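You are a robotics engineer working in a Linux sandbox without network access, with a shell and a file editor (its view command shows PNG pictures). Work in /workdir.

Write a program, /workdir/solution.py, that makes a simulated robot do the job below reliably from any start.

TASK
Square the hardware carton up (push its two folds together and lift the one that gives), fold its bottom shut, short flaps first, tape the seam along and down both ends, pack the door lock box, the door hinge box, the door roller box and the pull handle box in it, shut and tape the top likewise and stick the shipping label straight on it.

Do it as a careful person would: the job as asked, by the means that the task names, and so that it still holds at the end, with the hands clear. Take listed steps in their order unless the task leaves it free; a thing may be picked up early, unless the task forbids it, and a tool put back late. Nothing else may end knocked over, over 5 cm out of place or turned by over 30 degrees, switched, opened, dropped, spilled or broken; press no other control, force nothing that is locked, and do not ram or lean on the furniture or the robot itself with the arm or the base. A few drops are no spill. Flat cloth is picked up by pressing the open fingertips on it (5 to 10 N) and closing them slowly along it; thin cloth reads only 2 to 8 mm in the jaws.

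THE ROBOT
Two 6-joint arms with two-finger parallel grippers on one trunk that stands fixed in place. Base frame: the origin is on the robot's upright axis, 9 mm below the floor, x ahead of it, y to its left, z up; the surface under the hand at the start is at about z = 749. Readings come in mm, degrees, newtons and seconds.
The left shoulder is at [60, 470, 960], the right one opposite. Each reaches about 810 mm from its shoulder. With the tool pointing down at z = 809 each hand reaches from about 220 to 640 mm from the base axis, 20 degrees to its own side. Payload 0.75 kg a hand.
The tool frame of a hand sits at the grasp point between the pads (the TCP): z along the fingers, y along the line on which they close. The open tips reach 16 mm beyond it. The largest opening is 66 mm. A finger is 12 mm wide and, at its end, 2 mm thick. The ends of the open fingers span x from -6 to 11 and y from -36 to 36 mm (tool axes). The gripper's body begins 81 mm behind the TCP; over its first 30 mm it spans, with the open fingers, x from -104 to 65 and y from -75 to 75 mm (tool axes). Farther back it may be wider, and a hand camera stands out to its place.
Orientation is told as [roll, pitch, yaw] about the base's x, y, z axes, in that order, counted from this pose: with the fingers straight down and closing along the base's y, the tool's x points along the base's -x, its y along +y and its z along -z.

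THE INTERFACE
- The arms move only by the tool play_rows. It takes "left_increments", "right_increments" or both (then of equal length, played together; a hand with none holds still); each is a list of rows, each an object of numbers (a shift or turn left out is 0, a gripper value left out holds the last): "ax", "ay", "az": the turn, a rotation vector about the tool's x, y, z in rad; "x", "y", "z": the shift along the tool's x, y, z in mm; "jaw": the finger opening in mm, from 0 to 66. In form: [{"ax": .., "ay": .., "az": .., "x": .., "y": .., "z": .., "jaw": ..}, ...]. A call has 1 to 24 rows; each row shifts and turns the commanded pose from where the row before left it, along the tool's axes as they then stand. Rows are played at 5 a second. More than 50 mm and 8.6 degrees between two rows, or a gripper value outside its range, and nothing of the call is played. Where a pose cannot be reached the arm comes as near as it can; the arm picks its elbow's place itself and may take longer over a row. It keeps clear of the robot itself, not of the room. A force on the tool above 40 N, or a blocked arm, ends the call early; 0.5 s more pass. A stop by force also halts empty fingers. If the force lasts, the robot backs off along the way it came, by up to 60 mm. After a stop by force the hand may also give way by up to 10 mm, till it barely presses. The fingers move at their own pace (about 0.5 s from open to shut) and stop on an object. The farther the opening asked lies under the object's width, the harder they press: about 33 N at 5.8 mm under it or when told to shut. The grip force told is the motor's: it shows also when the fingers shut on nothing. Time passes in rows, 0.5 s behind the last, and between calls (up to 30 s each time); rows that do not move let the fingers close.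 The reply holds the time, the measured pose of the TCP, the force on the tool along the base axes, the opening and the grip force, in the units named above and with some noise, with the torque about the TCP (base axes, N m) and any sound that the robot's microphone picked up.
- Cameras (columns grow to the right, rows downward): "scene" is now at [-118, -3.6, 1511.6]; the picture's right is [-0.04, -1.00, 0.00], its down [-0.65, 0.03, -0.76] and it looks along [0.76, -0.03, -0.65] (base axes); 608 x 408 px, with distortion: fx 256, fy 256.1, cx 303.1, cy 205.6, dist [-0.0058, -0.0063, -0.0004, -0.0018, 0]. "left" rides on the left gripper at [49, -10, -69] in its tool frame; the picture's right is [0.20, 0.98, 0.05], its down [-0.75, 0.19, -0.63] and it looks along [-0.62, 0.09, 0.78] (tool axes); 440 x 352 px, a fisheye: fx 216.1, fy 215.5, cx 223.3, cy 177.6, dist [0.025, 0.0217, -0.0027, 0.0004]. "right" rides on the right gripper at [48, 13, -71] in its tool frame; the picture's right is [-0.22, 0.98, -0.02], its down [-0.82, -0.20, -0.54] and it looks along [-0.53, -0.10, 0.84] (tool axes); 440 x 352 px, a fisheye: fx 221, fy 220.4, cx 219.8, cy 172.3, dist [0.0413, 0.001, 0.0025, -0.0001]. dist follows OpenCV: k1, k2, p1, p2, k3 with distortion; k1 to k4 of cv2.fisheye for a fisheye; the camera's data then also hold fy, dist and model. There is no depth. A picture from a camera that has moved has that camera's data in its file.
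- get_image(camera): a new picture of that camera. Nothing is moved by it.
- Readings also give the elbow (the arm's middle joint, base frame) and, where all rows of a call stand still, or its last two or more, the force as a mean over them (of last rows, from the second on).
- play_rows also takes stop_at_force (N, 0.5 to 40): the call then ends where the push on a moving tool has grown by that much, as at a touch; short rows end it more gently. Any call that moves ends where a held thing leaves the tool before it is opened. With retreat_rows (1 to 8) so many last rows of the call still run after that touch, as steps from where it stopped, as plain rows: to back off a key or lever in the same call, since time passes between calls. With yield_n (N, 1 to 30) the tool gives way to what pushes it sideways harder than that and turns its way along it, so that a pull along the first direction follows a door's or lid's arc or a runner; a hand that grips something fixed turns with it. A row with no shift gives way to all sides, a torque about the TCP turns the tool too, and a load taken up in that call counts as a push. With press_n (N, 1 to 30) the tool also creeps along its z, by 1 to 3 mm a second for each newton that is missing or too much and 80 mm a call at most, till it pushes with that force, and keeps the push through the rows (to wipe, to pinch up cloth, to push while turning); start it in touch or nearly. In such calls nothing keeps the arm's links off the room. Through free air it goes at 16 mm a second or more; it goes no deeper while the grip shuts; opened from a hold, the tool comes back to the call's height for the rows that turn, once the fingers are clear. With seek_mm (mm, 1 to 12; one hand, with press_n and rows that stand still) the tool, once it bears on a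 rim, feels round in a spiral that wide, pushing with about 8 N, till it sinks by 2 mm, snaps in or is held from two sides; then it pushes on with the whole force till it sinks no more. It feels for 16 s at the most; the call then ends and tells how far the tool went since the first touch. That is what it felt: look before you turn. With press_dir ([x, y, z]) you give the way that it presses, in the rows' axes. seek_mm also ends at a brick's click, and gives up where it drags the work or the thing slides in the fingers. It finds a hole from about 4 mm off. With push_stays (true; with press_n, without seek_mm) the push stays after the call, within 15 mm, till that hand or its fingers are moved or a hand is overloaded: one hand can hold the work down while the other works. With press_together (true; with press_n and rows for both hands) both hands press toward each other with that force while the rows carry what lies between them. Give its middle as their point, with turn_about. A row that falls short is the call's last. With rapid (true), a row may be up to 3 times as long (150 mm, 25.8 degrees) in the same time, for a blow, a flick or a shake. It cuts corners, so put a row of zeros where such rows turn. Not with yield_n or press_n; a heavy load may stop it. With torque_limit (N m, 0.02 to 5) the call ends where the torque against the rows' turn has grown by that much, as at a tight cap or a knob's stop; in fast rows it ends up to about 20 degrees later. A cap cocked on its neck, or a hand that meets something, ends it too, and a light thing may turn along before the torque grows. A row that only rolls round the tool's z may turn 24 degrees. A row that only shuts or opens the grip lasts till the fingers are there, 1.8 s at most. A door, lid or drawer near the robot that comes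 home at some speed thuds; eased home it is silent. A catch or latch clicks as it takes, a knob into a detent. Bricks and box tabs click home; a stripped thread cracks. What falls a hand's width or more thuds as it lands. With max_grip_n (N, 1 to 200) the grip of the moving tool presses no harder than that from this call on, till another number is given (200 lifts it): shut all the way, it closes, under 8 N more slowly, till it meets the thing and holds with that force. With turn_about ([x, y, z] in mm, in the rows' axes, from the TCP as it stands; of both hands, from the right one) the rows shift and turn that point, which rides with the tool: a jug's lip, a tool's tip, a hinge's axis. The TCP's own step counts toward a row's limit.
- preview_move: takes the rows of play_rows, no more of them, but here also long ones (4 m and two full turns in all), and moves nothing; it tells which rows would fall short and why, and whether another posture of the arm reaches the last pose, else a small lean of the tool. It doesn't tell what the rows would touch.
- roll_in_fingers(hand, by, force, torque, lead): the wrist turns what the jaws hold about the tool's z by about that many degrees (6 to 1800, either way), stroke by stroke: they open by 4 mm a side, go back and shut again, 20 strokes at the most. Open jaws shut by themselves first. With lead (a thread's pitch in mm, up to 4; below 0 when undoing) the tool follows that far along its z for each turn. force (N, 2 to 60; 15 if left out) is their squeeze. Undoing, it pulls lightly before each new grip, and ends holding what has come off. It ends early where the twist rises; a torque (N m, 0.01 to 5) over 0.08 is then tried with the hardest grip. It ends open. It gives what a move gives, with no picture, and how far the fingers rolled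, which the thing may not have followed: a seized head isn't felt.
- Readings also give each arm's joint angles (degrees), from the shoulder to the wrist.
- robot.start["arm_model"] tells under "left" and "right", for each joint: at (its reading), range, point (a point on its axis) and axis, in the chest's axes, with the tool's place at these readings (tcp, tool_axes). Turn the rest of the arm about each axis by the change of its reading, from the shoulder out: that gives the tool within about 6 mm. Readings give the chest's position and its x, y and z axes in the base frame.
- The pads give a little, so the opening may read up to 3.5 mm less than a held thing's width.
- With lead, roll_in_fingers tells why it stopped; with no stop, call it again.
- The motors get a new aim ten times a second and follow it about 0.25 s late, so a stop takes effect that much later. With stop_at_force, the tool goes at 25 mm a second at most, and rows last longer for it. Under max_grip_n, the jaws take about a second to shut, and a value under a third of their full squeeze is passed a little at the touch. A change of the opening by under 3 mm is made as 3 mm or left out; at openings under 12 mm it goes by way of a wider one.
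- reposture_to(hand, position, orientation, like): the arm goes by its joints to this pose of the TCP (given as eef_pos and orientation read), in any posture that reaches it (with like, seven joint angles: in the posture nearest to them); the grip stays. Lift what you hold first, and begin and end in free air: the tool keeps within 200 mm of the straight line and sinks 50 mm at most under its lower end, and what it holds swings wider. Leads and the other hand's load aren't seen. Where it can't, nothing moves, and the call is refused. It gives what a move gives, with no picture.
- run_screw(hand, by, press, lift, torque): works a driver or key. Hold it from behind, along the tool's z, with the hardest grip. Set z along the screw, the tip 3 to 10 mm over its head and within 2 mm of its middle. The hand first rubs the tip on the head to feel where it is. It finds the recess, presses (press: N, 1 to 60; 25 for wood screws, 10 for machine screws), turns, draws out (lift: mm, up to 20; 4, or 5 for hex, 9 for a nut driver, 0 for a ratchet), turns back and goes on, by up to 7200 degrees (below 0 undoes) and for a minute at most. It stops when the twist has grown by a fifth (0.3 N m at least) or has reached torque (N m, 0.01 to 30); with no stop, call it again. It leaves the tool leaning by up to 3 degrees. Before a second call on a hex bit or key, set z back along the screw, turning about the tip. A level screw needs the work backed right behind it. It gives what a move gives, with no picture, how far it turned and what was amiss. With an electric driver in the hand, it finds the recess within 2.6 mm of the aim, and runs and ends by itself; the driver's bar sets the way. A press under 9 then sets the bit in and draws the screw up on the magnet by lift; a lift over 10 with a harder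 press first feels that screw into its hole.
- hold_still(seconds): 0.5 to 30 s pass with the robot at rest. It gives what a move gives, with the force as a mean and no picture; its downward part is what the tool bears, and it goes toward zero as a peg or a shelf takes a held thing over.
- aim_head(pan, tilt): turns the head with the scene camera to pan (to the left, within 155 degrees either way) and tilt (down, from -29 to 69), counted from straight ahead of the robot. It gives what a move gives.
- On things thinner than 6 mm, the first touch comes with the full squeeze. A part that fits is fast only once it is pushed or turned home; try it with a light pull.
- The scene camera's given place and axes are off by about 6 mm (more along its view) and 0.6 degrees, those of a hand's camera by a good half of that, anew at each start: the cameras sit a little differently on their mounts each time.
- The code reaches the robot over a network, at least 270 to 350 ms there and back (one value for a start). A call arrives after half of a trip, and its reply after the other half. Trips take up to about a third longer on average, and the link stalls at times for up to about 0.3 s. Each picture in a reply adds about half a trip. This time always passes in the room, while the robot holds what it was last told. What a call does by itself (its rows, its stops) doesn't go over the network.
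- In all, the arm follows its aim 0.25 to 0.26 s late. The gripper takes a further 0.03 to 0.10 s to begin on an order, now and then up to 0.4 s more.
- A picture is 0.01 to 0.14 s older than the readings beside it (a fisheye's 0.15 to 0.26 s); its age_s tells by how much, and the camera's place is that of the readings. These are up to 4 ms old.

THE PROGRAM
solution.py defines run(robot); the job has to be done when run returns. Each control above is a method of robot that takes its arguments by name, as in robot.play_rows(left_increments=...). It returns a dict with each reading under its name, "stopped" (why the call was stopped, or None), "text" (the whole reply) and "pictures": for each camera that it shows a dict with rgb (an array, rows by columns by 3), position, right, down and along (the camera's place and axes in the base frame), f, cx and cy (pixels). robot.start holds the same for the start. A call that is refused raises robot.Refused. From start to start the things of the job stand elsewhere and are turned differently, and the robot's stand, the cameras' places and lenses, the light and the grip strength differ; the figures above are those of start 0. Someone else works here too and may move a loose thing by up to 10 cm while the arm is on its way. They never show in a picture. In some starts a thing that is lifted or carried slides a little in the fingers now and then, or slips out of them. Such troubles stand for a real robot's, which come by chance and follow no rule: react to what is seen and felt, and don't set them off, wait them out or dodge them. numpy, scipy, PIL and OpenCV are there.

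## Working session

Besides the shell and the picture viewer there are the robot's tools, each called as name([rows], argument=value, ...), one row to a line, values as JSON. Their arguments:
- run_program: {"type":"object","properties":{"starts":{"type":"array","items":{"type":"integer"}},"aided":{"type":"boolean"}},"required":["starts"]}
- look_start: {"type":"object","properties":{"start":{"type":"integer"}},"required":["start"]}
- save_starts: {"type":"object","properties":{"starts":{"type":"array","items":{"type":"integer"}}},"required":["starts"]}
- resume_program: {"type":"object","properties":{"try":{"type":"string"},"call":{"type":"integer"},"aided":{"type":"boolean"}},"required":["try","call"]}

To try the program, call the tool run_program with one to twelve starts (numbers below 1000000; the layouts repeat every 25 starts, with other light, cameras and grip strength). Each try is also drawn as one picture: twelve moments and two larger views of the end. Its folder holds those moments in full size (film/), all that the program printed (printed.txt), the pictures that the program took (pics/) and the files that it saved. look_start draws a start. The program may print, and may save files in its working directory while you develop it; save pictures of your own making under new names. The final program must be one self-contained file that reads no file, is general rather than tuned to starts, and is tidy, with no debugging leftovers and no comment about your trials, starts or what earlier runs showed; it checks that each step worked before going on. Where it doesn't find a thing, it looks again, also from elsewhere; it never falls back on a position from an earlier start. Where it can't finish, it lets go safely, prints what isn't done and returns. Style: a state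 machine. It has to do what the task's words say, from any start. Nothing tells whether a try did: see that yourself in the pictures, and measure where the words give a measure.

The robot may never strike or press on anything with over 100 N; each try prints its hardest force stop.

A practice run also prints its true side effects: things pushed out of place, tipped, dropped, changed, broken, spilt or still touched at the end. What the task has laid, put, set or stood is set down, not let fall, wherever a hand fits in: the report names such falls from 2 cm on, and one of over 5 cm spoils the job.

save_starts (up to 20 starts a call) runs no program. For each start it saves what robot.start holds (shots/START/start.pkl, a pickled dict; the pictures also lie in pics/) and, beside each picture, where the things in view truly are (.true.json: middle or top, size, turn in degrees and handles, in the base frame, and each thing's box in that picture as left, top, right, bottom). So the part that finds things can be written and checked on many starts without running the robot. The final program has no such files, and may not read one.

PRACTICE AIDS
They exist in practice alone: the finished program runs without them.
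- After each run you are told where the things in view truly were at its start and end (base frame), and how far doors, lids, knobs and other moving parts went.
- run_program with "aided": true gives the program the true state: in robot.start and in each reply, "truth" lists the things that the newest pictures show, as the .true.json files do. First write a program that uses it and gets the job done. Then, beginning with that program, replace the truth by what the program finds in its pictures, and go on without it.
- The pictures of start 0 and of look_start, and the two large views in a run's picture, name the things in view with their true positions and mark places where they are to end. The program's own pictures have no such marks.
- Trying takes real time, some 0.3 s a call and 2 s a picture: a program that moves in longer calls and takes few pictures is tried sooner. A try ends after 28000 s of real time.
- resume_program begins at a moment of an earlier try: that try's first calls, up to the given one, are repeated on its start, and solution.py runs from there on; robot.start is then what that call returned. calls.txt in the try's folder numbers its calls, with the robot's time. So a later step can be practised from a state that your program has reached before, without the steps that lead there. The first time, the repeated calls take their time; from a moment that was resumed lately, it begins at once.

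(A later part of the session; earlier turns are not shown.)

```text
truly, at the start (base frame, mm): hardware carton middle [376.0, 124.0, 751.0], turned -56.0 degrees; door lock box middle [589.0, 417.0, 767.0], turned 0.0 degrees; hardware carton inside top [339.0, 99.0, 827.0], turned -56.0 degrees; door hinge box middle [386.0, 393.0, 764.0], turned -174.0 degrees; door roller box middle [343.0, 303.0, 768.0], turned -27.0 degrees; pull handle box middle [615.0, 177.0, 763.0], turned 74.0 degrees; shipping label middle [465.0, -204.0, 824.0], turned -78.0 degrees; hardware carton front bottom flap middle [302.0, 75.0, 751.0], turned to 0.0 degrees (shut 90.0, open 0.0); hardware carton left top flap middle [430.0, 196.0, 757.0], turned to 0.0 degrees (shut 90.0, open 0.0); hardware carton back bottom flap middle [385.0, -50.0, 760.0], turned to 0.0 degrees (shut 90.0, open 0.0); hardware carton left bottom flap middle [289.0, 102.0, 757.0], turned to 0.0 degrees (shut 90.0, open 0.0); hardware carton left wall middle [359.0, 149.0, 757.0], turned to 2.0 degrees (shut 90.0, open 0.0); hardware carton front top flap middle [450.0, 173.0, 751.0], turned to 0.0 degrees (shut 90.0, open 0.0); hardware carton back wall middle [459.0, -1.0, 760.0], turned to 178.0 degrees (shut 90.0, open 0.0); hardware carton back top flap middle [533.0, 48.0, 760.0], turned to 0.0 degrees (shut 90.0, open 0.0); label feeder middle [491.0, -199.0, 786.0], turned -78.0 degrees
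truly, at the end (base frame, mm): hardware carton middle [328.0, -42.0, 801.0], turned 153.0 degrees; hardware carton inside top [363.0, 27.0, 757.0], turned 153.0 degrees; shipping label middle [348.0, -5.0, 854.0], turned -116.0 degrees; red tape gun middle [449.0, -382.0, 778.0], turned -12.0 degrees; label feeder middle [491.0, -199.0, 786.0], turned -78.0 degrees; hardware carton back wall middle [393.0, 97.0, 801.0], turned to 91.8 degrees (shut 90.0, open 0.0); hardware carton back top flap middle [376.0, 63.0, 852.0], turned to 90.2 degrees (shut 90.0, open 0.0); hardware carton right top flap middle [300.0, 60.0, 848.0], turned to 89.9 degrees (shut 90.0, open 0.0); hardware carton right wall middle [265.0, 76.0, 801.0], turned to 88.2 degrees (shut 90.0, open 0.0)
truly, parts that move: hardware carton front bottom flap turns from 90 (shut) to 0 (open) degrees: 0 at the start, 0 to 90.3 on the way, 90 at the end; hardware carton left top flap turns from 90 (shut) to 0 (open) degrees: 0 at the start, 0 to 142.8 on the way, 90 at the end; hardware carton back bottom flap turns from 90 (shut) to 0 (open) degrees: 0 at the start, 0 to 90.3 on the way, 90.2 at the end; hardware carton left bottom flap turns from 90 (shut) to 0 (open) degrees: 0 at the start, 0 to 105.8 on the way, 89.7 at the end; hardware carton left wall turns from 90 (shut) to 0 (open) degrees: 2 at the start, 2 to 135 on the way, 88.2 at the end; hardware carton front top flap turns from 90 (shut) to 0 (open) degrees: 0 at the start, -53.5 to 90.3 on the way, 90.3 at the end; hardware carton back wall turns from 90 (shut) to 0 (open) degrees: 178 at the start, 45 to 178 on the way, 91.8 at the end; hardware carton back top flap turns from 90 (shut) to 0 (open) degrees: 0 at the start, -49.9 to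 90.3 on the way, 90.2 at the end
The label is 0.8 degrees off the seam's line.
The job is done.

start 203: the program ran to its end; ended at 1164 s after 472 calls; force stops 0; side effects: none; picture: runs/132_start203/film.png
truly, at the start (base frame, mm): door lock box middle [404.0, 428.0, 761.0], turned 166.0 degrees; hardware carton inside top [460.0, 154.0, 823.0], turned -84.0 degrees; door hinge box middle [318.0, 133.0, 759.0], turned -104.0 degrees; door roller box middle [641.0, 407.0, 762.0], turned 114.0 degrees; pull handle box middle [534.0, 424.0, 758.0], turned 147.0 degrees; shipping label middle [601.0, -153.0, 820.0], turned -100.0 degrees; hardware carton back bottom flap middle [433.0, 0.0, 756.0], turned to 0.0 degrees (shut 90.0, open 0.0); hardware carton back wall middle [521.0, 10.0, 756.0], turned to 178.0 degrees (shut 90.0, open 0.0); hardware carton left bottom flap middle [417.0, 179.0, 753.0], turned to 0.0 degrees (shut 90.0, open 0.0); hardware carton front bottom flap middle [416.0, 149.0, 746.0], turned to 0.0 degrees (shut 90.0, open 0.0); hardware carton left wall middle [501.0, 188.0, 753.0], turned to 2.0 degrees (shut 90.0, open 0.0); hardware carton back top flap middle [609.0, 19.0, 756.0], turned to 0.0 degrees (shut 90.0, open 0.0); label feeder middle [626.0, -158.0, 782.0], turned -100.0 degrees; red tape gun middle [432.0, -348.0, 774.0], turned 50.0 degrees; hardware carton left top flap middle [586.0, 198.0, 753.0], turned to 0.0 degrees (shut 90.0, open 0.0)
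truly, at the end (base frame, mm): hardware carton middle [340.0, -76.0, 797.0], turned 152.0 degrees; hardware carton inside top [375.0, -8.0, 752.0], turned 152.0 degrees; shipping label middle [359.0, -38.0, 850.0], turned -117.0 degrees; red tape gun middle [435.0, -343.0, 774.0], turned 49.0 degrees; hardware carton front top flap middle [358.0, -42.0, 848.0], turned to 90.3 degrees (shut 90.0, open 0.0); hardware carton back wall middle [406.0, 63.0, 797.0], turned to 92.4 degrees (shut 90.0, open 0.0); hardware carton left top flap middle [433.0, -40.0, 844.0], turned to 90.0 degrees (shut 90.0, open 0.0); hardware carton back top flap middle [388.0, 29.0, 848.0], turned to 90.2 degrees (shut 90.0, open 0.0); hardware carton right top flap middle [313.0, 27.0, 844.0], turned to 90.0 degrees (shut 90.0, open 0.0); hardware carton left wall middle [467.0, -56.0, 797.0], turned to 87.6 degrees (shut 90.0, open 0.0)
truly, parts that move: hardware carton back bottom flap turns from 90 (shut) to 0 (open) degrees: 0 at the start, -1 to 90.3 on the way, 90.2 at the end; hardware carton back wall turns from 90 (shut) to 0 (open) degrees: 178 at the start, 45 to 178 on the way, 92.4 at the end; hardware carton left bottom flap turns from 90 (shut) to 0 (open) degrees: 0 at the start, 0 to 107.3 on the way, 89.7 at the end; hardware carton front bottom flap turns from 90 (shut) to 0 (open) degrees: 0 at the start, 0 to 90.3 on the way, 90 at the end; hardware carton left wall turns from 90 (shut) to 0 (open) degrees: 2 at the start, 2 to 135 on the way, 87.6 at the end; hardware carton back top flap turns from 90 (shut) to 0 (open) degrees: 0 at the start, -52.4 to 90.3 on the way, 90.2 at the end; hardware carton left top flap turns from 90 (shut) to 0 (open) degrees: 0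 at the start, 0 to 148.6 on the way, 90 at the end; hardware carton right bottom flap turns from 90 (shut) to 0 (open) degrees: -0 at the start, -0 to 147 on the way, 89.7 at the end
The label is 0.2 degrees off the seam's line.
The job is done.

start 208: the program ran to its end; ended at 1068 s after 422 calls; force stops 0; side effects: none; picture: runs/132_start208/film.png
truly, at the start (base frame, mm): hardware carton middle [402.0, 158.0, 746.0], turned -98.0 degrees; door lock box middle [634.0, 340.0, 762.0], turned 86.0 degrees; hardware carton inside top [358.0, 164.0, 823.0], turned -98.0 degrees; door hinge box middle [479.0, 336.0, 759.0], turned 29.0 degrees; door roller box middle [316.0, 345.0, 763.0], turned -107.0 degrees; pull handle box middle [630.0, 223.0, 758.0], turned 177.0 degrees; shipping label middle [563.0, -188.0, 820.0], turned -123.0 degrees; hardware carton back wall middle [382.0, 9.0, 756.0], turned to 178.0 degrees (shut 90.0, open 0.0); hardware carton back bottom flap middle [294.0, 21.0, 756.0], turned to 0.0 degrees (shut 90.0, open 0.0); hardware carton back top flap middle [470.0, -3.0, 756.0], turned to 0.0 degrees (shut 90.0, open 0.0); hardware carton front bottom flap middle [314.0, 170.0, 746.0], turned to 0.0 degrees (shut 90.0, open 0.0); hardware carton left wall middle [406.0, 187.0, 753.0], turned to 2.0 degrees (shut 90.0, open 0.0); hardware carton left bottom flap middle [322.0, 199.0, 753.0], turned to 0.0 degrees (shut 90.0, open 0.0); hardware carton front top flap middle [490.0, 146.0, 746.0], turned to 0.0 degrees (shut 90.0, open 0.0); hardware carton left top flap middle [490.0, 176.0, 753.0], turned to 0.0 degrees (shut 90.0, open 0.0); label feeder middle [585.0, -202.0, 782.0], turned -123.0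 degrees
truly, at the end (base frame, mm): hardware carton middle [329.0, -36.0, 797.0], turned 148.0 degrees; hardware carton inside top [369.0, 30.0, 752.0], turned 148.0 degrees; shipping label middle [348.0, 3.0, 850.0], turned -122.0 degrees; red tape gun middle [417.0, -389.0, 774.0], turned -13.0 degrees; hardware carton back wall middle [404.0, 98.0, 797.0], turned to 92.5 degrees (shut 90.0, open 0.0); hardware carton right top flap middle [309.0, 69.0, 844.0], turned to 89.9 degrees (shut 90.0, open 0.0); hardware carton back top flap middle [384.0, 66.0, 848.0], turned to 90.2 degrees (shut 90.0, open 0.0); label feeder middle [585.0, -202.0, 782.0], turned -123.0 degrees; hardware carton right wall middle [276.0, 87.0, 797.0], turned to 87.5 degrees (shut 90.0, open 0.0)
truly, parts that move: hardware carton back wall turns from 90 (shut) to 0 (open) degrees: 178 at the start, 45 to 178 on the way, 92.5 at the end; hardware carton back bottom flap turns from 90 (shut) to 0 (open) degrees: 0 at the start, -1.5 to 90.3 on the way, 90.1 at the end; hardware carton back top flap turns from 90 (shut) to 0 (open) degrees: 0 at the start, -52 to 90.3 on the way, 90.2 at the end; hardware carton front bottom flap turns from 90 (shut) to 0 (open) degrees: 0 at the start, 0 to 90.3 on the way, 90 at the end; hardware carton left wall turns from 90 (shut) to 0 (open) degrees: 2 at the start, 2 to 135 on the way, 87.5 at the end; hardware carton left bottom flap turns from 90 (shut) to 0 (open) degrees: 0 at the start, -0.1 to 103.7 on the way, 89.7 at the end; hardware carton front top flap turns from 90 (shut) to 0 (open) degrees: 0 at the start, -54.1 to 90.3 on the way, 90.3 at the end; hardware carton left top flap turns from 90 (shut) to 0 (open) degrees: 0 at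 the start, 0 to 148.4 on the way, 90 at the end
The label is 0.8 degrees off the seam's line.
The job is done.

start 209: the program ran to its end; ended at 1146 s after 466 calls; force stops 0; side effects: none; picture: runs/132_start209/film.png
truly, at the start (base frame, mm): hardware carton middle [482.0, 33.0, 735.0], turned -101.0 degrees; door lock box middle [600.0, 368.0, 752.0], turned -75.0 degrees; hardware carton inside top [438.0, 41.0, 811.0], turned -101.0 degrees; door hinge box middle [379.0, 249.0, 749.0], turned -155.0 degrees; door roller box middle [252.0, 121.0, 753.0], turned 102.0 degrees; pull handle box middle [374.0, 407.0, 748.0], turned -94.0 degrees; shipping label middle [373.0, -277.0, 808.0], turned -106.0 degrees; hardware carton back bottom flap middle [365.0, -97.0, 744.0], turned to 0.0 degrees (shut 90.0, open 0.0); hardware carton back wall middle [452.0, -114.0, 744.0], turned to 178.0 degrees (shut 90.0, open 0.0); hardware carton front bottom flap middle [394.0, 50.0, 735.0], turned to 0.0 degrees (shut 90.0, open 0.0); hardware carton left bottom flap middle [404.0, 79.0, 741.0], turned to 0.0 degrees (shut 90.0, open 0.0); label feeder middle [398.0, -284.0, 770.0], turned -106.0 degrees; hardware carton back top flap middle [539.0, -132.0, 744.0], turned to 0.0 degrees (shut 90.0, open 0.0); hardware carton left wall middle [487.0, 62.0, 741.0], turned to 2.0 degrees (shut 90.0, open 0.0); hardware carton front top flap middle [569.0, 15.0, 735.0], turned to 0.0 degrees (shut 90.0, open 0.0); hardware carton left top flap middle [571.0, 46.0, 741.0], turned to 0.0 degrees (shut 90.0, open 0.0)
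truly, at the end (base frame, mm): hardware carton middle [327.0, -54.0, 785.0], turned 150.0 degrees; shipping label middle [343.0, -15.0, 838.0], turned -120.0 degrees; red tape gun middle [429.0, -463.0, 762.0], turned 7.0 degrees; label feeder middle [399.0, -284.0, 770.0], turned -106.0 degrees; hardware carton back wall middle [401.0, 80.0, 785.0], turned to 91.7 degrees (shut 90.0, open 0.0); hardware carton right top flap middle [305.0, 49.0, 832.0], turned to 89.9 degrees (shut 90.0, open 0.0); hardware carton back top flap middle [382.0, 47.0, 836.0], turned to 90.2 degrees (shut 90.0, open 0.0); hardware carton right wall middle [272.0, 67.0, 785.0], turned to 88.3 degrees (shut 90.0, open 0.0); hardware carton front top flap middle [346.0, -22.0, 836.0], turned to 90.3 degrees (shut 90.0, open 0.0)
truly, parts that move: hardware carton back bottom flap turns from 90 (shut) to 0 (open) degrees: 0 at the start, -0.5 to 90.3 on the way, 90.2 at the end; hardware carton back wall turns from 90 (shut) to 0 (open) degrees: 178 at the start, 45.5 to 178 on the way, 91.7 at the end; hardware carton front bottom flap turns from 90 (shut) to 0 (open) degrees: 0 at the start, 0 to 90.3 on the way, 90 at the end; hardware carton left bottom flap turns from 90 (shut) to 0 (open) degrees: 0 at the start, 0 to 99.3 on the way, 89.7 at the end; hardware carton back top flap turns from 90 (shut) to 0 (open) degrees: 0 at the start, -49 to 90.3 on the way, 90.2 at the end; hardware carton left wall turns from 90 (shut) to 0 (open) degrees: 2 at the start, 2 to 134.5 on the way, 88.2 at the end; hardware carton front top flap turns from 90 (shut) to 0 (open) degrees: 0 at the start, -52.7 to 90.3 on the way, 90.3 at the end; hardware carton left top flap turns from 90 (shut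) to 0 (open) degrees: 0 at the start, 0 to 142.3 on the way, 90 at the end
Setback in make_room: stopped in row 6 (left hand): the held thing left the tool; the commanded pose is now the measured one
The label is 0.8 degrees off the seam's line.
The job is done.

start 217: the program ran to its end; ended at 1175 s after 467 calls; force stops 0; side effects: none; picture: runs/132_start217/film.png
truly, at the start (base frame, mm): door lock box middle [483.0, 363.0, 755.0], turned 25.0 degrees; hardware carton inside top [328.0, 54.0, 816.0], turned -98.0 degrees; door hinge box middle [367.0, 244.0, 752.0], turned 95.0 degrees; door roller box middle [461.0, 269.0, 756.0], turned 46.0 degrees; pull handle box middle [597.0, 134.0, 751.0], turned -58.0 degrees; shipping label middle [538.0, -192.0, 812.0], turned -94.0 degrees; hardware carton back bottom flap middle [262.0, -88.0, 748.0], turned to 0.0 degrees (shut 90.0, open 0.0); hardware carton back wall middle [350.0, -101.0, 748.0], turned to 178.0 degrees (shut 90.0, open 0.0); hardware carton front bottom flap middle [284.0, 61.0, 739.0], turned to 0.0 degrees (shut 90.0, open 0.0); hardware carton left bottom flap middle [292.0, 90.0, 745.0], turned to 0.0 degrees (shut 90.0, open 0.0); hardware carton left wall middle [376.0, 77.0, 745.0], turned to 2.0 degrees (shut 90.0, open 0.0); hardware carton back top flap middle [438.0, -114.0, 748.0], turned to 0.0 degrees (shut 90.0, open 0.0); hardware carton front top flap middle [460.0, 35.0, 739.0], turned to 0.0 degrees (shut 90.0, open 0.0); hardware carton left top flap middle [460.0, 65.0, 745.0], turned to 0.0 degrees (shut 90.0, open 0.0); label feeder middle [564.0, -194.0, 775.0], turned -94.0 degrees
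truly, at the end (base frame, mm): hardware carton middle [337.0, -34.0, 790.0], turned 148.0 degrees; hardware carton inside top [377.0, 31.0, 745.0], turned 148.0 degrees; shipping label middle [359.0, 6.0, 842.0], turned -121.0 degrees; red tape gun middle [439.0, -450.0, 766.0], turned 6.0 degrees; label feeder middle [564.0, -194.0, 775.0], turned -94.0 degrees; hardware carton right top flap middle [317.0, 70.0, 836.0], turned to 89.9 degrees (shut 90.0, open 0.0); hardware carton back wall middle [413.0, 100.0, 790.0], turned to 92.4 degrees (shut 90.0, open 0.0); hardware carton back top flap middle [392.0, 67.0, 840.0], turned to 90.2 degrees (shut 90.0, open 0.0); hardware carton right wall middle [284.0, 89.0, 790.0], turned to 87.6 degrees (shut 90.0, open 0.0)
truly, parts that move: hardware carton back bottom flap turns from 90 (shut) to 0 (open) degrees: 0 at the start, 0 to 90.3 on the way, 90.1 at the end; hardware carton back wall turns from 90 (shut) to 0 (open) degrees: 178 at the start, 45 to 178 on the way, 92.4 at the end; hardware carton front bottom flap turns from 90 (shut) to 0 (open) degrees: 0 at the start, -0.1 to 90.3 on the way, 90 at the end; hardware carton left bottom flap turns from 90 (shut) to 0 (open) degrees: 0 at the start, 0 to 105.7 on the way, 89.7 at the end; hardware carton left wall turns from 90 (shut) to 0 (open) degrees: 2 at the start, 2 to 135 on the way, 87.6 at the end; hardware carton back top flap turns from 90 (shut) to 0 (open) degrees: 0 at the start, -49.7 to 90.3 on the way, 90.2 at the end; hardware carton front top flap turns from 90 (shut) to 0 (open) degrees: 0 at the start, -53.1 to 90.3 on the way, 90.2 at the end; hardware carton left top flap turns from 90 (shut) to 0 (open) degrees: 0 at the start, 0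 to 145.7 on the way, 89.9 at the end
The label is 0.3 degrees off the seam's line.
The job is done.

start 220: the program ran to its end; ended at 1181 s after 495 calls; force stops 0; side effects: none; picture: runs/132_start220/film.png
truly, at the start (base frame, mm): door lock box middle [602.0, 462.0, 762.0], turned -69.0 degrees; hardware carton inside top [348.0, 164.0, 822.0], turned -100.0 degrees; door hinge box middle [407.0, 326.0, 759.0], turned 4.0 degrees; door roller box middle [572.0, 109.0, 763.0], turned 106.0 degrees; pull handle box middle [494.0, 431.0, 758.0], turned -106.0 degrees; shipping label middle [479.0, -174.0, 818.0], turned -79.0 degrees; hardware carton back bottom flap middle [278.0, 24.0, 754.0], turned to 0.0 degrees (shut 90.0, open 0.0); hardware carton back wall middle [366.0, 9.0, 754.0], turned to 178.0 degrees (shut 90.0, open 0.0); hardware carton back top flap middle [454.0, -6.0, 754.0], turned to 0.0 degrees (shut 90.0, open 0.0); hardware carton front bottom flap middle [304.0, 172.0, 745.0], turned to 0.0 degrees (shut 90.0, open 0.0); hardware carton left bottom flap middle [313.0, 201.0, 751.0], turned to 0.0 degrees (shut 90.0, open 0.0); hardware carton left wall middle [397.0, 186.0, 751.0], turned to 2.0 degrees (shut 90.0, open 0.0); hardware carton front top flap middle [479.0, 141.0, 745.0], turned to 0.0 degrees (shut 90.0, open 0.0); hardware carton left top flap middle [480.0, 172.0, 751.0], turned to 0.0 degrees (shut 90.0, open 0.0); label feeder middle [504.0, -169.0, 781.0], turned -79.0 degrees; red tape gun middle [421.0, -369.0, 772.0], turned 50.0 degrees
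truly, at the end (base frame, mm): hardware carton middle [352.0, -67.0, 795.0], turned 151.0 degrees; shipping label middle [373.0, -30.0, 850.0], turned -118.0 degrees; red tape gun middle [425.0, -363.0, 772.0], turned 49.0 degrees; label feeder middle [504.0, -169.0, 781.0], turned -79.0 degrees; hardware carton back wall middle [421.0, 70.0, 795.0], turned to 92.5 degrees (shut 90.0, open 0.0); hardware carton right top flap middle [327.0, 36.0, 842.0], turned to 89.6 degrees (shut 90.0, open 0.0); hardware carton front top flap middle [370.0, -34.0, 847.0], turned to 88.5 degrees (shut 90.0, open 0.0); hardware carton back top flap middle [402.0, 37.0, 847.0], turned to 88.0 degrees (shut 90.0, open 0.0); hardware carton right wall middle [293.0, 54.0, 795.0], turned to 87.5 degrees (shut 90.0, open 0.0); hardware carton left top flap middle [446.0, -33.0, 842.0], turned to 89.7 degrees (shut 90.0, open 0.0)
truly, parts that move: hardware carton back bottom flap turns from 90 (shut) to 0 (open) degrees: 0 at the start, -0.7 to 90.3 on the way, 90.2 at the end; hardware carton back wall turns from 90 (shut) to 0 (open) degrees: 178 at the start, 45 to 178 on the way, 92.5 at the end; hardware carton back top flap turns from 90 (shut) to 0 (open) degrees: 0 at the start, -50.1 to 90.3 on the way, 88 at the end; hardware carton front bottom flap turns from 90 (shut) to 0 (open) degrees: 0 at the start, 0 to 90.3 on the way, 90.2 at the end; hardware carton left bottom flap turns from 90 (shut) to 0 (open) degrees: 0 at the start, 0 to 104.8 on the way, 89.7 at the end; hardware carton left wall turns from 90 (shut) to 0 (open) degrees: 2 at the start, 2 to 135 on the way, 87.5 at the end; hardware carton front top flap turns from 90 (shut) to 0 (open) degrees: 0 at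 the start, -53.2 to 90.3 on the way, 88.5 at the end; hardware carton left top flap turns from 90 (shut) to 0 (open) degrees: 0 at the start, 0 to 145.3 on the way, 89.7 at the end
Setback in pack: stopped in row 4 (left hand): the held thing left the tool; the commanded pose is now the measured one
Setback in take_gun: stopped in row 15 (right hand): the held thing left the tool; the commanded pose is now the measured one
The label is 0.0 degrees off the seam's line.
The job is done.
```

```bash
cd /workdir && sed -n '/def take_gun/,/def turn_over/p' src/g_job.py; ls runs/132_start222/pics | wc -l; ls runs/132_start222/pics | tail -30 | tr '\n' ' '; ls runs/132_start222/film
```

```text
    def take_gun(self):
        body, scene, gun = self.body, self.scene, self.scene.gun
        if self.hold:
            return "tape"
        path = self.gun_path(gun)
        self.travel({RIGHT: [path[0].shifted(100 * UP, jaw=OPEN), *path]})
        try:
            scene.find_gun(body.look(SCENE, RIGHT), gun)
        except Setback:
            self.locate(scene.find_gun, vec(430, -300, scene.bench), [RIGHT], pitch=55)
        if scene.gun.apart(gun) > 20:
            return "take_gun"
        grip, *rise = self.gun_path(scene.gun)
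        self.travel({RIGHT: [grip.shifted(80 * UP, jaw=50), grip, *rise]})
        body.move({RIGHT: [grip.shifted(40 * UP, jaw=50), grip.but(jaw=50, speed=60), grip.but(rows=7)]}, max_grip_n=10)
        if not 17 < body.gap(RIGHT) < 28:
            body.move({RIGHT: [grip.but(jaw=OPEN, rows=3)]})
            raise Setback("the tape gun's handle is not between the fingers")
        self.gun_place = self.gun_place or scene.gun
        body.move({RIGHT: rise}, 70)
        body.move({RIGHT: [rise[-1].but(rows=3)]}, max_grip_n=200)
        self.hold = GUN_HOLD
        body.arms[RIGHT].load = Load(GUN_WEIGHT, self.hold.p + self.hold.R @ GUN_MASS_CENTRE, self.hold.p)
        body.move({RIGHT: [rise[-1].shifted(40 * UP)]}, 70)
        return "tape"

    def pays_out(self, paths):
        """Makes a move with the gun, and tells whether tape was heard to come off the roll."""
        before = self.body.sounds["rip"]
        self.body.move(paths, 30)
        return self.body.sounds["rip"] > before

    def tape(self):
        """The left hand holds the flaps shut till the tape does, and then steadies the carton."""
        body, scene, carton, pressing = self.body, self.scene, self.scene.carton, self.body.aim(LEFT)
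        self.strip_is_whole = False
        self.travel({RIGHT: Taping(carton, self.hold).whole()}, carried=self.hold.outline(), skip=["gun"])
        self.hold = scene.find_hold(body.look(SCENE, RIGHT), body.pose(RIGHT), self.hold)
        legs = Taping(carton, self.hold)
        body.move({RIGHT: legs.approach()})
        for force in (4, 5, 6):
            if self.pays_out({RIGHT: legs.stick(force), LEFT: [None, pressing.but(force=2.5 * carton.x - 14 * UP)]}):
                break
        snaps = body.sounds["snap"]
        body.move({RIGHT: legs.climb(force), LEFT: [None, pressing.but(force=-14 * UP)]}, 30)
        body.move({RIGHT: legs.begin_top()}, 30)
        body.move({LEFT: [*rocking_off(pressing, 70), on_top(carton, LEFT, 0, -55, up=20),
                          on_top(carton, LEFT, 0, -55, 12, rows=4)]}, 60)
        body.move({RIGHT: legs.cross_top(), LEFT: [None, on_top(carton, LEFT, 0, -55, 14, push=2)]}, 30)
        legs = Taping(carton.raised(body.above_aim(RIGHT)), self.hold)
        body.move({RIGHT: legs.leave_top()}, 30)
        for away in (4, 9, 15):
            body.move({RIGHT: legs.clear_edge(away)}, 30)
            if body.above_aim(RIGHT) < 6:
                break
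        for force in (3.5, 4.5, 6):
            if self.pays_out({RIGHT: legs.descend(force)}):
                break
        self.strip_is_whole = body.sounds["snap"] == snaps
        body.move({RIGHT: legs.cut(force)}, 70)
        body.move({LEFT: [*rocking_off(body.aim(LEFT), 25), on_top(carton, LEFT, 0, -70, up=60)]}, 80)
        return "put_gun_back"

    def put_gun_back(self):
        body, scene = self.body, self.scene
        if self.hold:
            top, *sink = self.gun_path(self.gun_place)[::-1]
            self.travel({RIGHT: [top.shifted(40 * UP), top, *sink]}, carried=self.hold.outline(), skip=["gun"])
            body.move({RIGHT: [top.shifted(15 * UP), top.but(speed=30)]})
            body.arms[RIGHT].load = self.hold = None
            body.move({RIGHT: [top.but(rows=3), *sink]}, 70, max_grip_n=10)
            body.move({RIGHT: [sink[-1].but(jaw=50, rows=4), sink[-1].shifted(100 * UP, jaw=OPEN)]}, max_grip_n=200)
            scene.find_gun(body.look(SCENE, RIGHT), self.gun_place)
        return "check_tape"

    def check_tape(self):
        scene, carton = self.scene, self.scene.carton
        self.travel({hand: self.easiest(hand, ([watching(carton.at(-100 * SIDES[hand], 0, 30), carton.yaw + heading, 260, pitch)]
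                                               for pitch in (32, 42) for heading in headings))
                     for hand, headings in ((LEFT, (-20, -35)), (RIGHT, (130, 122)))})
        views = self.body.look(SCENE, *HANDS)
        scene.find_carton(views)
        if min(scene.tape_cover(views)) < 0.6 or not self.strip_is_whole:
            print("No one strip covers the seam and both ends; taping again.")
            self.setbacks["check_tape"] += 2
            return "fold_long_flaps"
        self.steps_done += 1
        return "take_label" if self.packed else "turn_over"

    # ---- packing

    def turn_over(self):
468
583_scene.json 583_scene.png 584_right.json 584_right.png 592_scene.json 592_scene.png 593_left.json 593_left.png 599_scene.json 599_scene.png 600_right.json 600_right.png 602_scene.json 602_scene.png 603_right.json 603_right.png 611_scene.json 611_scene.png 612_right.json 612_right.png 628_scene.json 628_scene.png 629_right.json 629_right.png 634_scene.json 634_scene.png 635_left.json 635_left.png 636_right.json 636_right.png 00_0s.png
01_151s.png
02_390s.png
03_581s.png
04_810s.png
05_887s.png
06_1038s.png
07_1165s.png
08_1231s.png
09_1301s.png
10_1367s.png
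11_1447s.png
```

```bash
cd /workdir && sed -n '/^GUN_\|^class Hold/,/^def turning_over/p' src/f_paths.py | head -120; sed -n '/def tape_cover/,/def find_label/p' src/d_scene.py
```

```text
GUN_HOLD = GunHold(TIP * UP - about_z(180) @ about_y(SWIVEL - 180) @ GUN_GRIP, about_z(180) @ about_y(SWIVEL - 180))


def raising_gun(gun, steepness, draw):
    """The handle is raised about the nose, which is drawn back meanwhile.

    The handle swivels between the pads, so that they hold it over a greater length.
    """
    nose, slide = vec(0, 0, -GUN_THICKNESS / 2), vec(-draw, 0, ROLLER_RADIUS)
    return [tip_at(gun.world(nose + about_y(steepness * t) @ (GUN_GRIP - nose) + slide * sin(steepness * t)),
                   pointing(gun.yaw, 90 + (steepness - SWIVEL) * t, 180)) for t in np.linspace(0, 1, 5)]


def rolling(carton, hold, x, drop, face, slope, force=0, away=0, lift=0, **more):
    """The roller bears on the seam's line at x, `drop` below the top: on the first wall (-90), the top or the last (90).

    The handle leads, `slope` off the upright. The soft arm drifts across the seam, which the aim makes up for.
    """
    way, aside = facing(carton, LEFT), np.interp(face, (-90, 0, 90), (3, 5, -1))
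    normal = way.x * sin(face) + UP * cos(face)
    R = np.c_[-way.x * sin(slope) - UP * cos(slope), -way.x * cos(slope) + UP * sin(slope), way.y]
    return hold.aim(way.at(x, aside, SHUT_END - drop) + (ROLLER_RADIUS + away) * normal, R, lift * UP - force * normal, **more)


class Taping(namedtuple("Taping", "carton hold")):
    """The legs of the gun's path: up the first wall, along the top and down the last wall."""

    def roll(self, *numbers, **more):
        return rolling(*self, *numbers, **more)

    def approach(self):
        return [self.roll(-EDGE, -50, -90, 20, away=25), self.roll(-EDGE, TAIL, -90, 8, away=20, speed=80)]

    def stick(self, force):
        return [self.roll(-EDGE, TAIL, -90, 6), self.roll(-EDGE, TAIL - 3, -90, 6, force, rows=3),
                self.roll(-EDGE, TAIL - 9, -90, 6, force, rows=2)]

    def climb(self, force):
        return [self.roll(-EDGE, 8, -90, 8, force, lift=2), self.roll(-EDGE, -12, -90, 12, 1, lift=3),
                self.roll(8 - EDGE, -4, 0, 15, lift=2, rows=3), self.roll(22 - EDGE, -2, 0, 15, rows=3)]

    def begin_top(self):
        return [self.roll(25 - EDGE, 0, 0, 15, 7, rows=2), self.roll(-55, 0, 0, 20, 9)]

    def cross_top(self):
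        """With the handle steep, the push goes along it and does not turn it between the pads."""
        return [self.roll(EDGE - 18, 0, 0, 20, 8, speed=40), self.roll(EDGE - 9, 0, 0, 20, 8, rows=3)]

    def leave_top(self):
        return [self.roll(EDGE - 9, -1, 0, 22, rows=2), self.roll(EDGE, -2, 15, 47, speed=80)]

    def clear_edge(self, away):
        return [self.roll(EDGE, 0, 70, 49, away=away, rows=2), self.roll(EDGE, 11, 90, 52, away=away, lift=-1, rows=3)]

    def descend(self, force):
        return [self.roll(EDGE, 11, 90, 52, force, rows=3), self.roll(EDGE, 33, 90, 54, force)]

    def cut(self, force):
        return [self.roll(EDGE, TAIL - 5, 90, 54, force, speed=30), self.roll(EDGE, TAIL, 90, 36, 2),
                self.roll(EDGE, TAIL, 90, 28, away=30), self.roll(EDGE, -30, 90, 0, away=40),
                self.roll(EDGE, -90, 90, -10, away=20)]

    def whole(self):
        return [*self.approach(), *self.stick(4), *self.climb(4), *self.begin_top(), *self.cross_top(), *self.leave_top(),
                *self.descend(4), *self.cut(4)]


def clasping(carton, force=0, out=0, roll=0, pitch=13, **more):
    """The fingertips of both hands bear on the long walls of the carton, which is turned over by `roll`."""
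    turn, aims = from_rotvec(roll * carton.y), {}
    for hand, twist, jaw in ((LEFT, 0, OPEN), (RIGHT, -90, 0)):
        own = facing(carton, hand)
        aims[hand] = tip_at(own.at(0, -(WIDTH + CARD) / 2 - out, 0) - 20 * turn @ UP,
                            turn @ pointing(own.yaw + 90, pitch * cos(roll), twist), jaw, force * own.y, **more)
    return aims


def shifting(carton, goal, weight):
    """The open fingers of both hands straddle opposite corners of the carton and slide it to the goal."""
    def straddling(hand, t, out=0, force=0, drag=0, **more):
        own = facing(carton.toward(goal, t), hand)
        inward = level(own.yaw + 135)
        return tip_at(own.at(EDGE, -(WIDTH + CARD) / 2, 20) + (22 - out) * inward, pointing(own.yaw + 135, 35), 48,
                      force * inward + drag, **more)

    paths = {}
    for hand in HANDS:
        at = functools.partial(straddling, hand)
        pull = 0.2 * weight * unit(at(1).p - at(0).p)
        paths[hand] = [at(0, 60), at(0, 12), at(0, speed=30), at(0, 0, 4, rows=3), at(0, 0, 4, pull, rows=2),
                       *(at(t, 0, 4, pull, speed=40, rows=2) for t in (0.5, 1, 1)), at(1, rows=3), at(1, 60)]
    return paths


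def turning_over(carton, goal):
    def tape_cover(self, views):
        """The share of the seam, and of the way down each end wall, that is more orange than the card beside it."""
        across, covers = (-52, -42, -8, 8, 42, 52), []
        faces = [(UP, [[(x, y, SHUT_END) for y in across] for x in range(-90, 91, 15)])]
        faces += [(end * self.carton.x, [[(end * LENGTH / 2, y, SHUT_END - drop) for y in across] for drop in range(12, 37, 4)])
                  for end in (-1, 1)]
        for normal, points in faces:
            points, taped = self.carton.world(points), np.zeros(len(points), bool)
            for view in views:
                if unit(view.p - points[0, 2]) @ normal > 0.25:
                    rgb, known = view.sample(points)
                    orange = chroma(rgb) @ level(HUES["orange"][0])[:2]
                    taped |= known.all(1) & (orange[:, 2:4].min(1) - np.median(orange[:, [0, 1, 4, 5]], axis=1) > 0.15)
            covers.append(taped.mean())
        return covers

    def find_leaflet(self, views):
        marks = [("white", height, lattice(range(-200, 201, 25), [0.54 * height - 90])) for height in (8, 130, 250)]
        marks.append(("not white", 0, lattice(range(-200, 201, 25), [-102])))
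        spot, views = self.search("leaflet", [marks], views, Spot(None, -90), 60)
        spot, = self.settle(lambda: [LEAFLET_SHAPE], [spot], views)
        self.leaflet = Block(spot, 424, 196, 267)

    def find_box(self, name, views, near=None):
        """A box is white with a band of its colour, but for its bottom, which is of that colour all over."""
        colour, size = BOXES[name]
        band, rest = (lattice(np.linspace(-0.4, 0.4, 7), across) * size[:2] for across in ((0.27, 0.38), (-0.33, 0.02)))
        looks = [[(colour, size[2], band), (face, size[2], rest)] for face in ("white", colour)]
        avoid = [self.gun_block(), self.leaflet] + ([] if near else [self.carton_block()])
        spot, views = self.search(name, looks, views, near, avoid=avoid)
        known = self.boxes[name].length / size[0] if name in self.boxes else None
        spot, scale = self.settle(lambda scale: [scale * cuboid(*size[:2], 0, size[2])], [spot], views,
                                  more=[known or 1], spread=[0 if known else 0.04])
        self.boxes[name] = Block(spot, *(scale * size))
        return self.boxes[name]

    def find_gun(self, views, near=None):
        marks = [("red", 36, lattice(range(-280, -170, 12), [33])),
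                 ("orange", 52, circle(-105, 57, 47)), ("red", 52, circle(-105, 57, 24))]
        spot, views = self.search("tape gun", [marks], views, near)
        self.gun, = self.settle(lambda: GUN_SHAPE, [spot.raised(GUN_THICKNESS / 2)], views)
        return self.gun

    def find_hold(self, views, tool, hold):
        """How the gun sits in the hand."""
        def shape(*slip):
            p, R = hold.slipped(*slip)
            return [tool.p + (p + part @ R.T) @ tool.R.T for part in (*GUN_SHAPE, GUN_NOSE)]

        return hold.slipped(*self.fit(shape, [(0, 0, 0)], (5, 5, 3), views))

    def find_label(self, views, rise=0):
```

View /workdir/runs/132_start222/film.png

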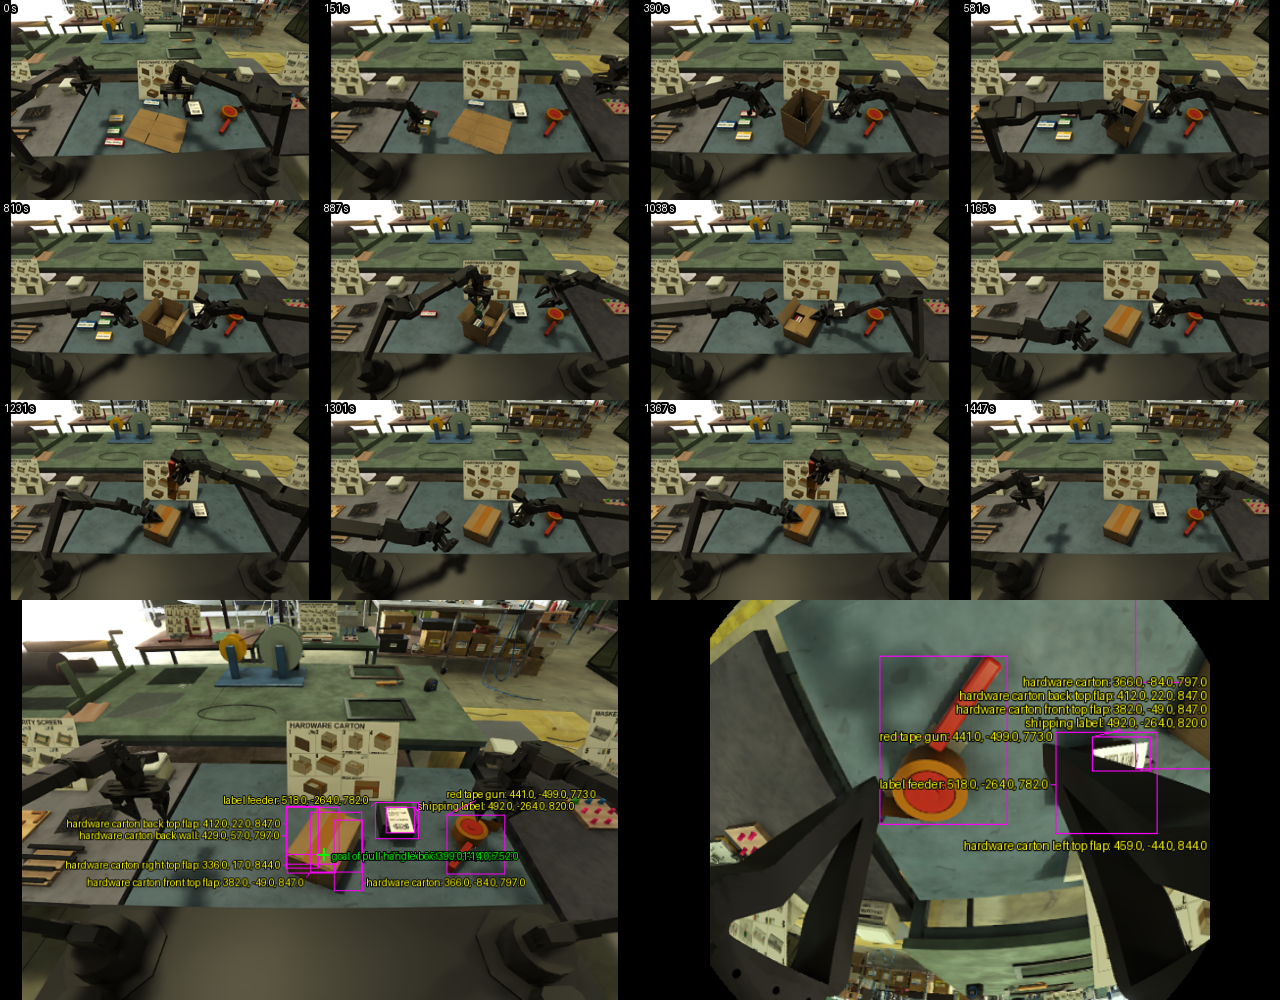

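```bash
cd /workdir && ls runs/132_start222/pics | grep png | tail -48 | tr '\n' ' '; tail -32 runs/132_start222/calls.txt | cut -c1-200
```

```text
463_scene.png 464_left.png 465_right.png 470_scene.png 471_right.png 480_scene.png 481_left.png 490_scene.png 491_right.png 493_scene.png 494_right.png 501_scene.png 502_right.png 518_scene.png 519_right.png 524_scene.png 525_left.png 526_right.png 528_scene.png 529_right.png 537_scene.png 538_left.png 544_scene.png 545_right.png 547_scene.png 548_right.png 556_scene.png 557_right.png 573_scene.png 574_right.png 579_scene.png 580_left.png 581_right.png 583_scene.png 584_right.png 592_scene.png 593_left.png 599_scene.png 600_right.png 602_scene.png 603_right.png 611_scene.png 612_right.png 628_scene.png 629_right.png 634_scene.png 635_left.png 636_right.png 586 1365.3 s play_rows
587 1366.6 s play_rows
588 1366.9 s get_image
589 1367.5 s get_image
590 1370.2 s play_rows
591 1372.6 s play_rows
592 1377.5 s play_rows
593 1380.4 s play_rows
594 1385.0 s play_rows
595 1390.3 s play_rows
596 1393.0 s play_rows
597 1395.6 s play_rows
598 1398.1 s play_rows
599 1403.9 s play_rows
600 1407.1 s play_rows
601 1412.7 s play_rows
602 1414.7 s play_rows
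603 1419.3 s play_rows
604 1422.2 s play_rows
605 1422.5 s get_image
606 1423.1 s get_image
607 1426.2 s play_rows
608 1427.5 s reposture_to
609 1429.2 s play_rows
610 1432.3 s play_rows
611 1432.7 s get_image
612 1433.2 s get_image
613 1433.7 s get_image
614 1437.0 s play_rows
615 1438.5 s reposture_to
616 1442.9 s play_rows
617 1447.2 s play_rows
```

```bash
cd /workdir && cat > pv <<'E'
#!/usr/bin/env python3
"""pv RUN n,n,.. [cols] [width]: montage of pics by number"""
import sys,glob,cv2,numpy as np
d=sys.argv[1]; cols=int(sys.argv[3]) if len(sys.argv)>3 else 3; W=int(sys.argv[4]) if len(sys.argv)>4 else 440
ims=[]
for n in sys.argv[2].split(','):
    r=d
    if ':' in n: r,n=n.split(':')
    f=glob.glob(f'runs/{r}/pics/{int(n):03d}_*.png')[0]; im=cv2.imread(f)
    if 'scene' in f: im=im[110:350,160:460]
    im=cv2.resize(im,(W,int(W*.8)),interpolation=cv2.INTER_CUBIC); cv2.putText(im,f.split('start')[1].replace('/pics/',' ')[:-4],(4,16),0,.5,(0,255,255),1); ims.append(im)
while len(ims)%cols: ims.append(0*ims[0])
cv2.imwrite('v/a.png',np.vstack([np.hstack(ims[i:i+cols]) for i in range(0,len(ims),cols)]))
E
chmod +x pv; ./pv 132_start222 524,525,526,579,580,581,634,635,636
```

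```text
(no output)
```

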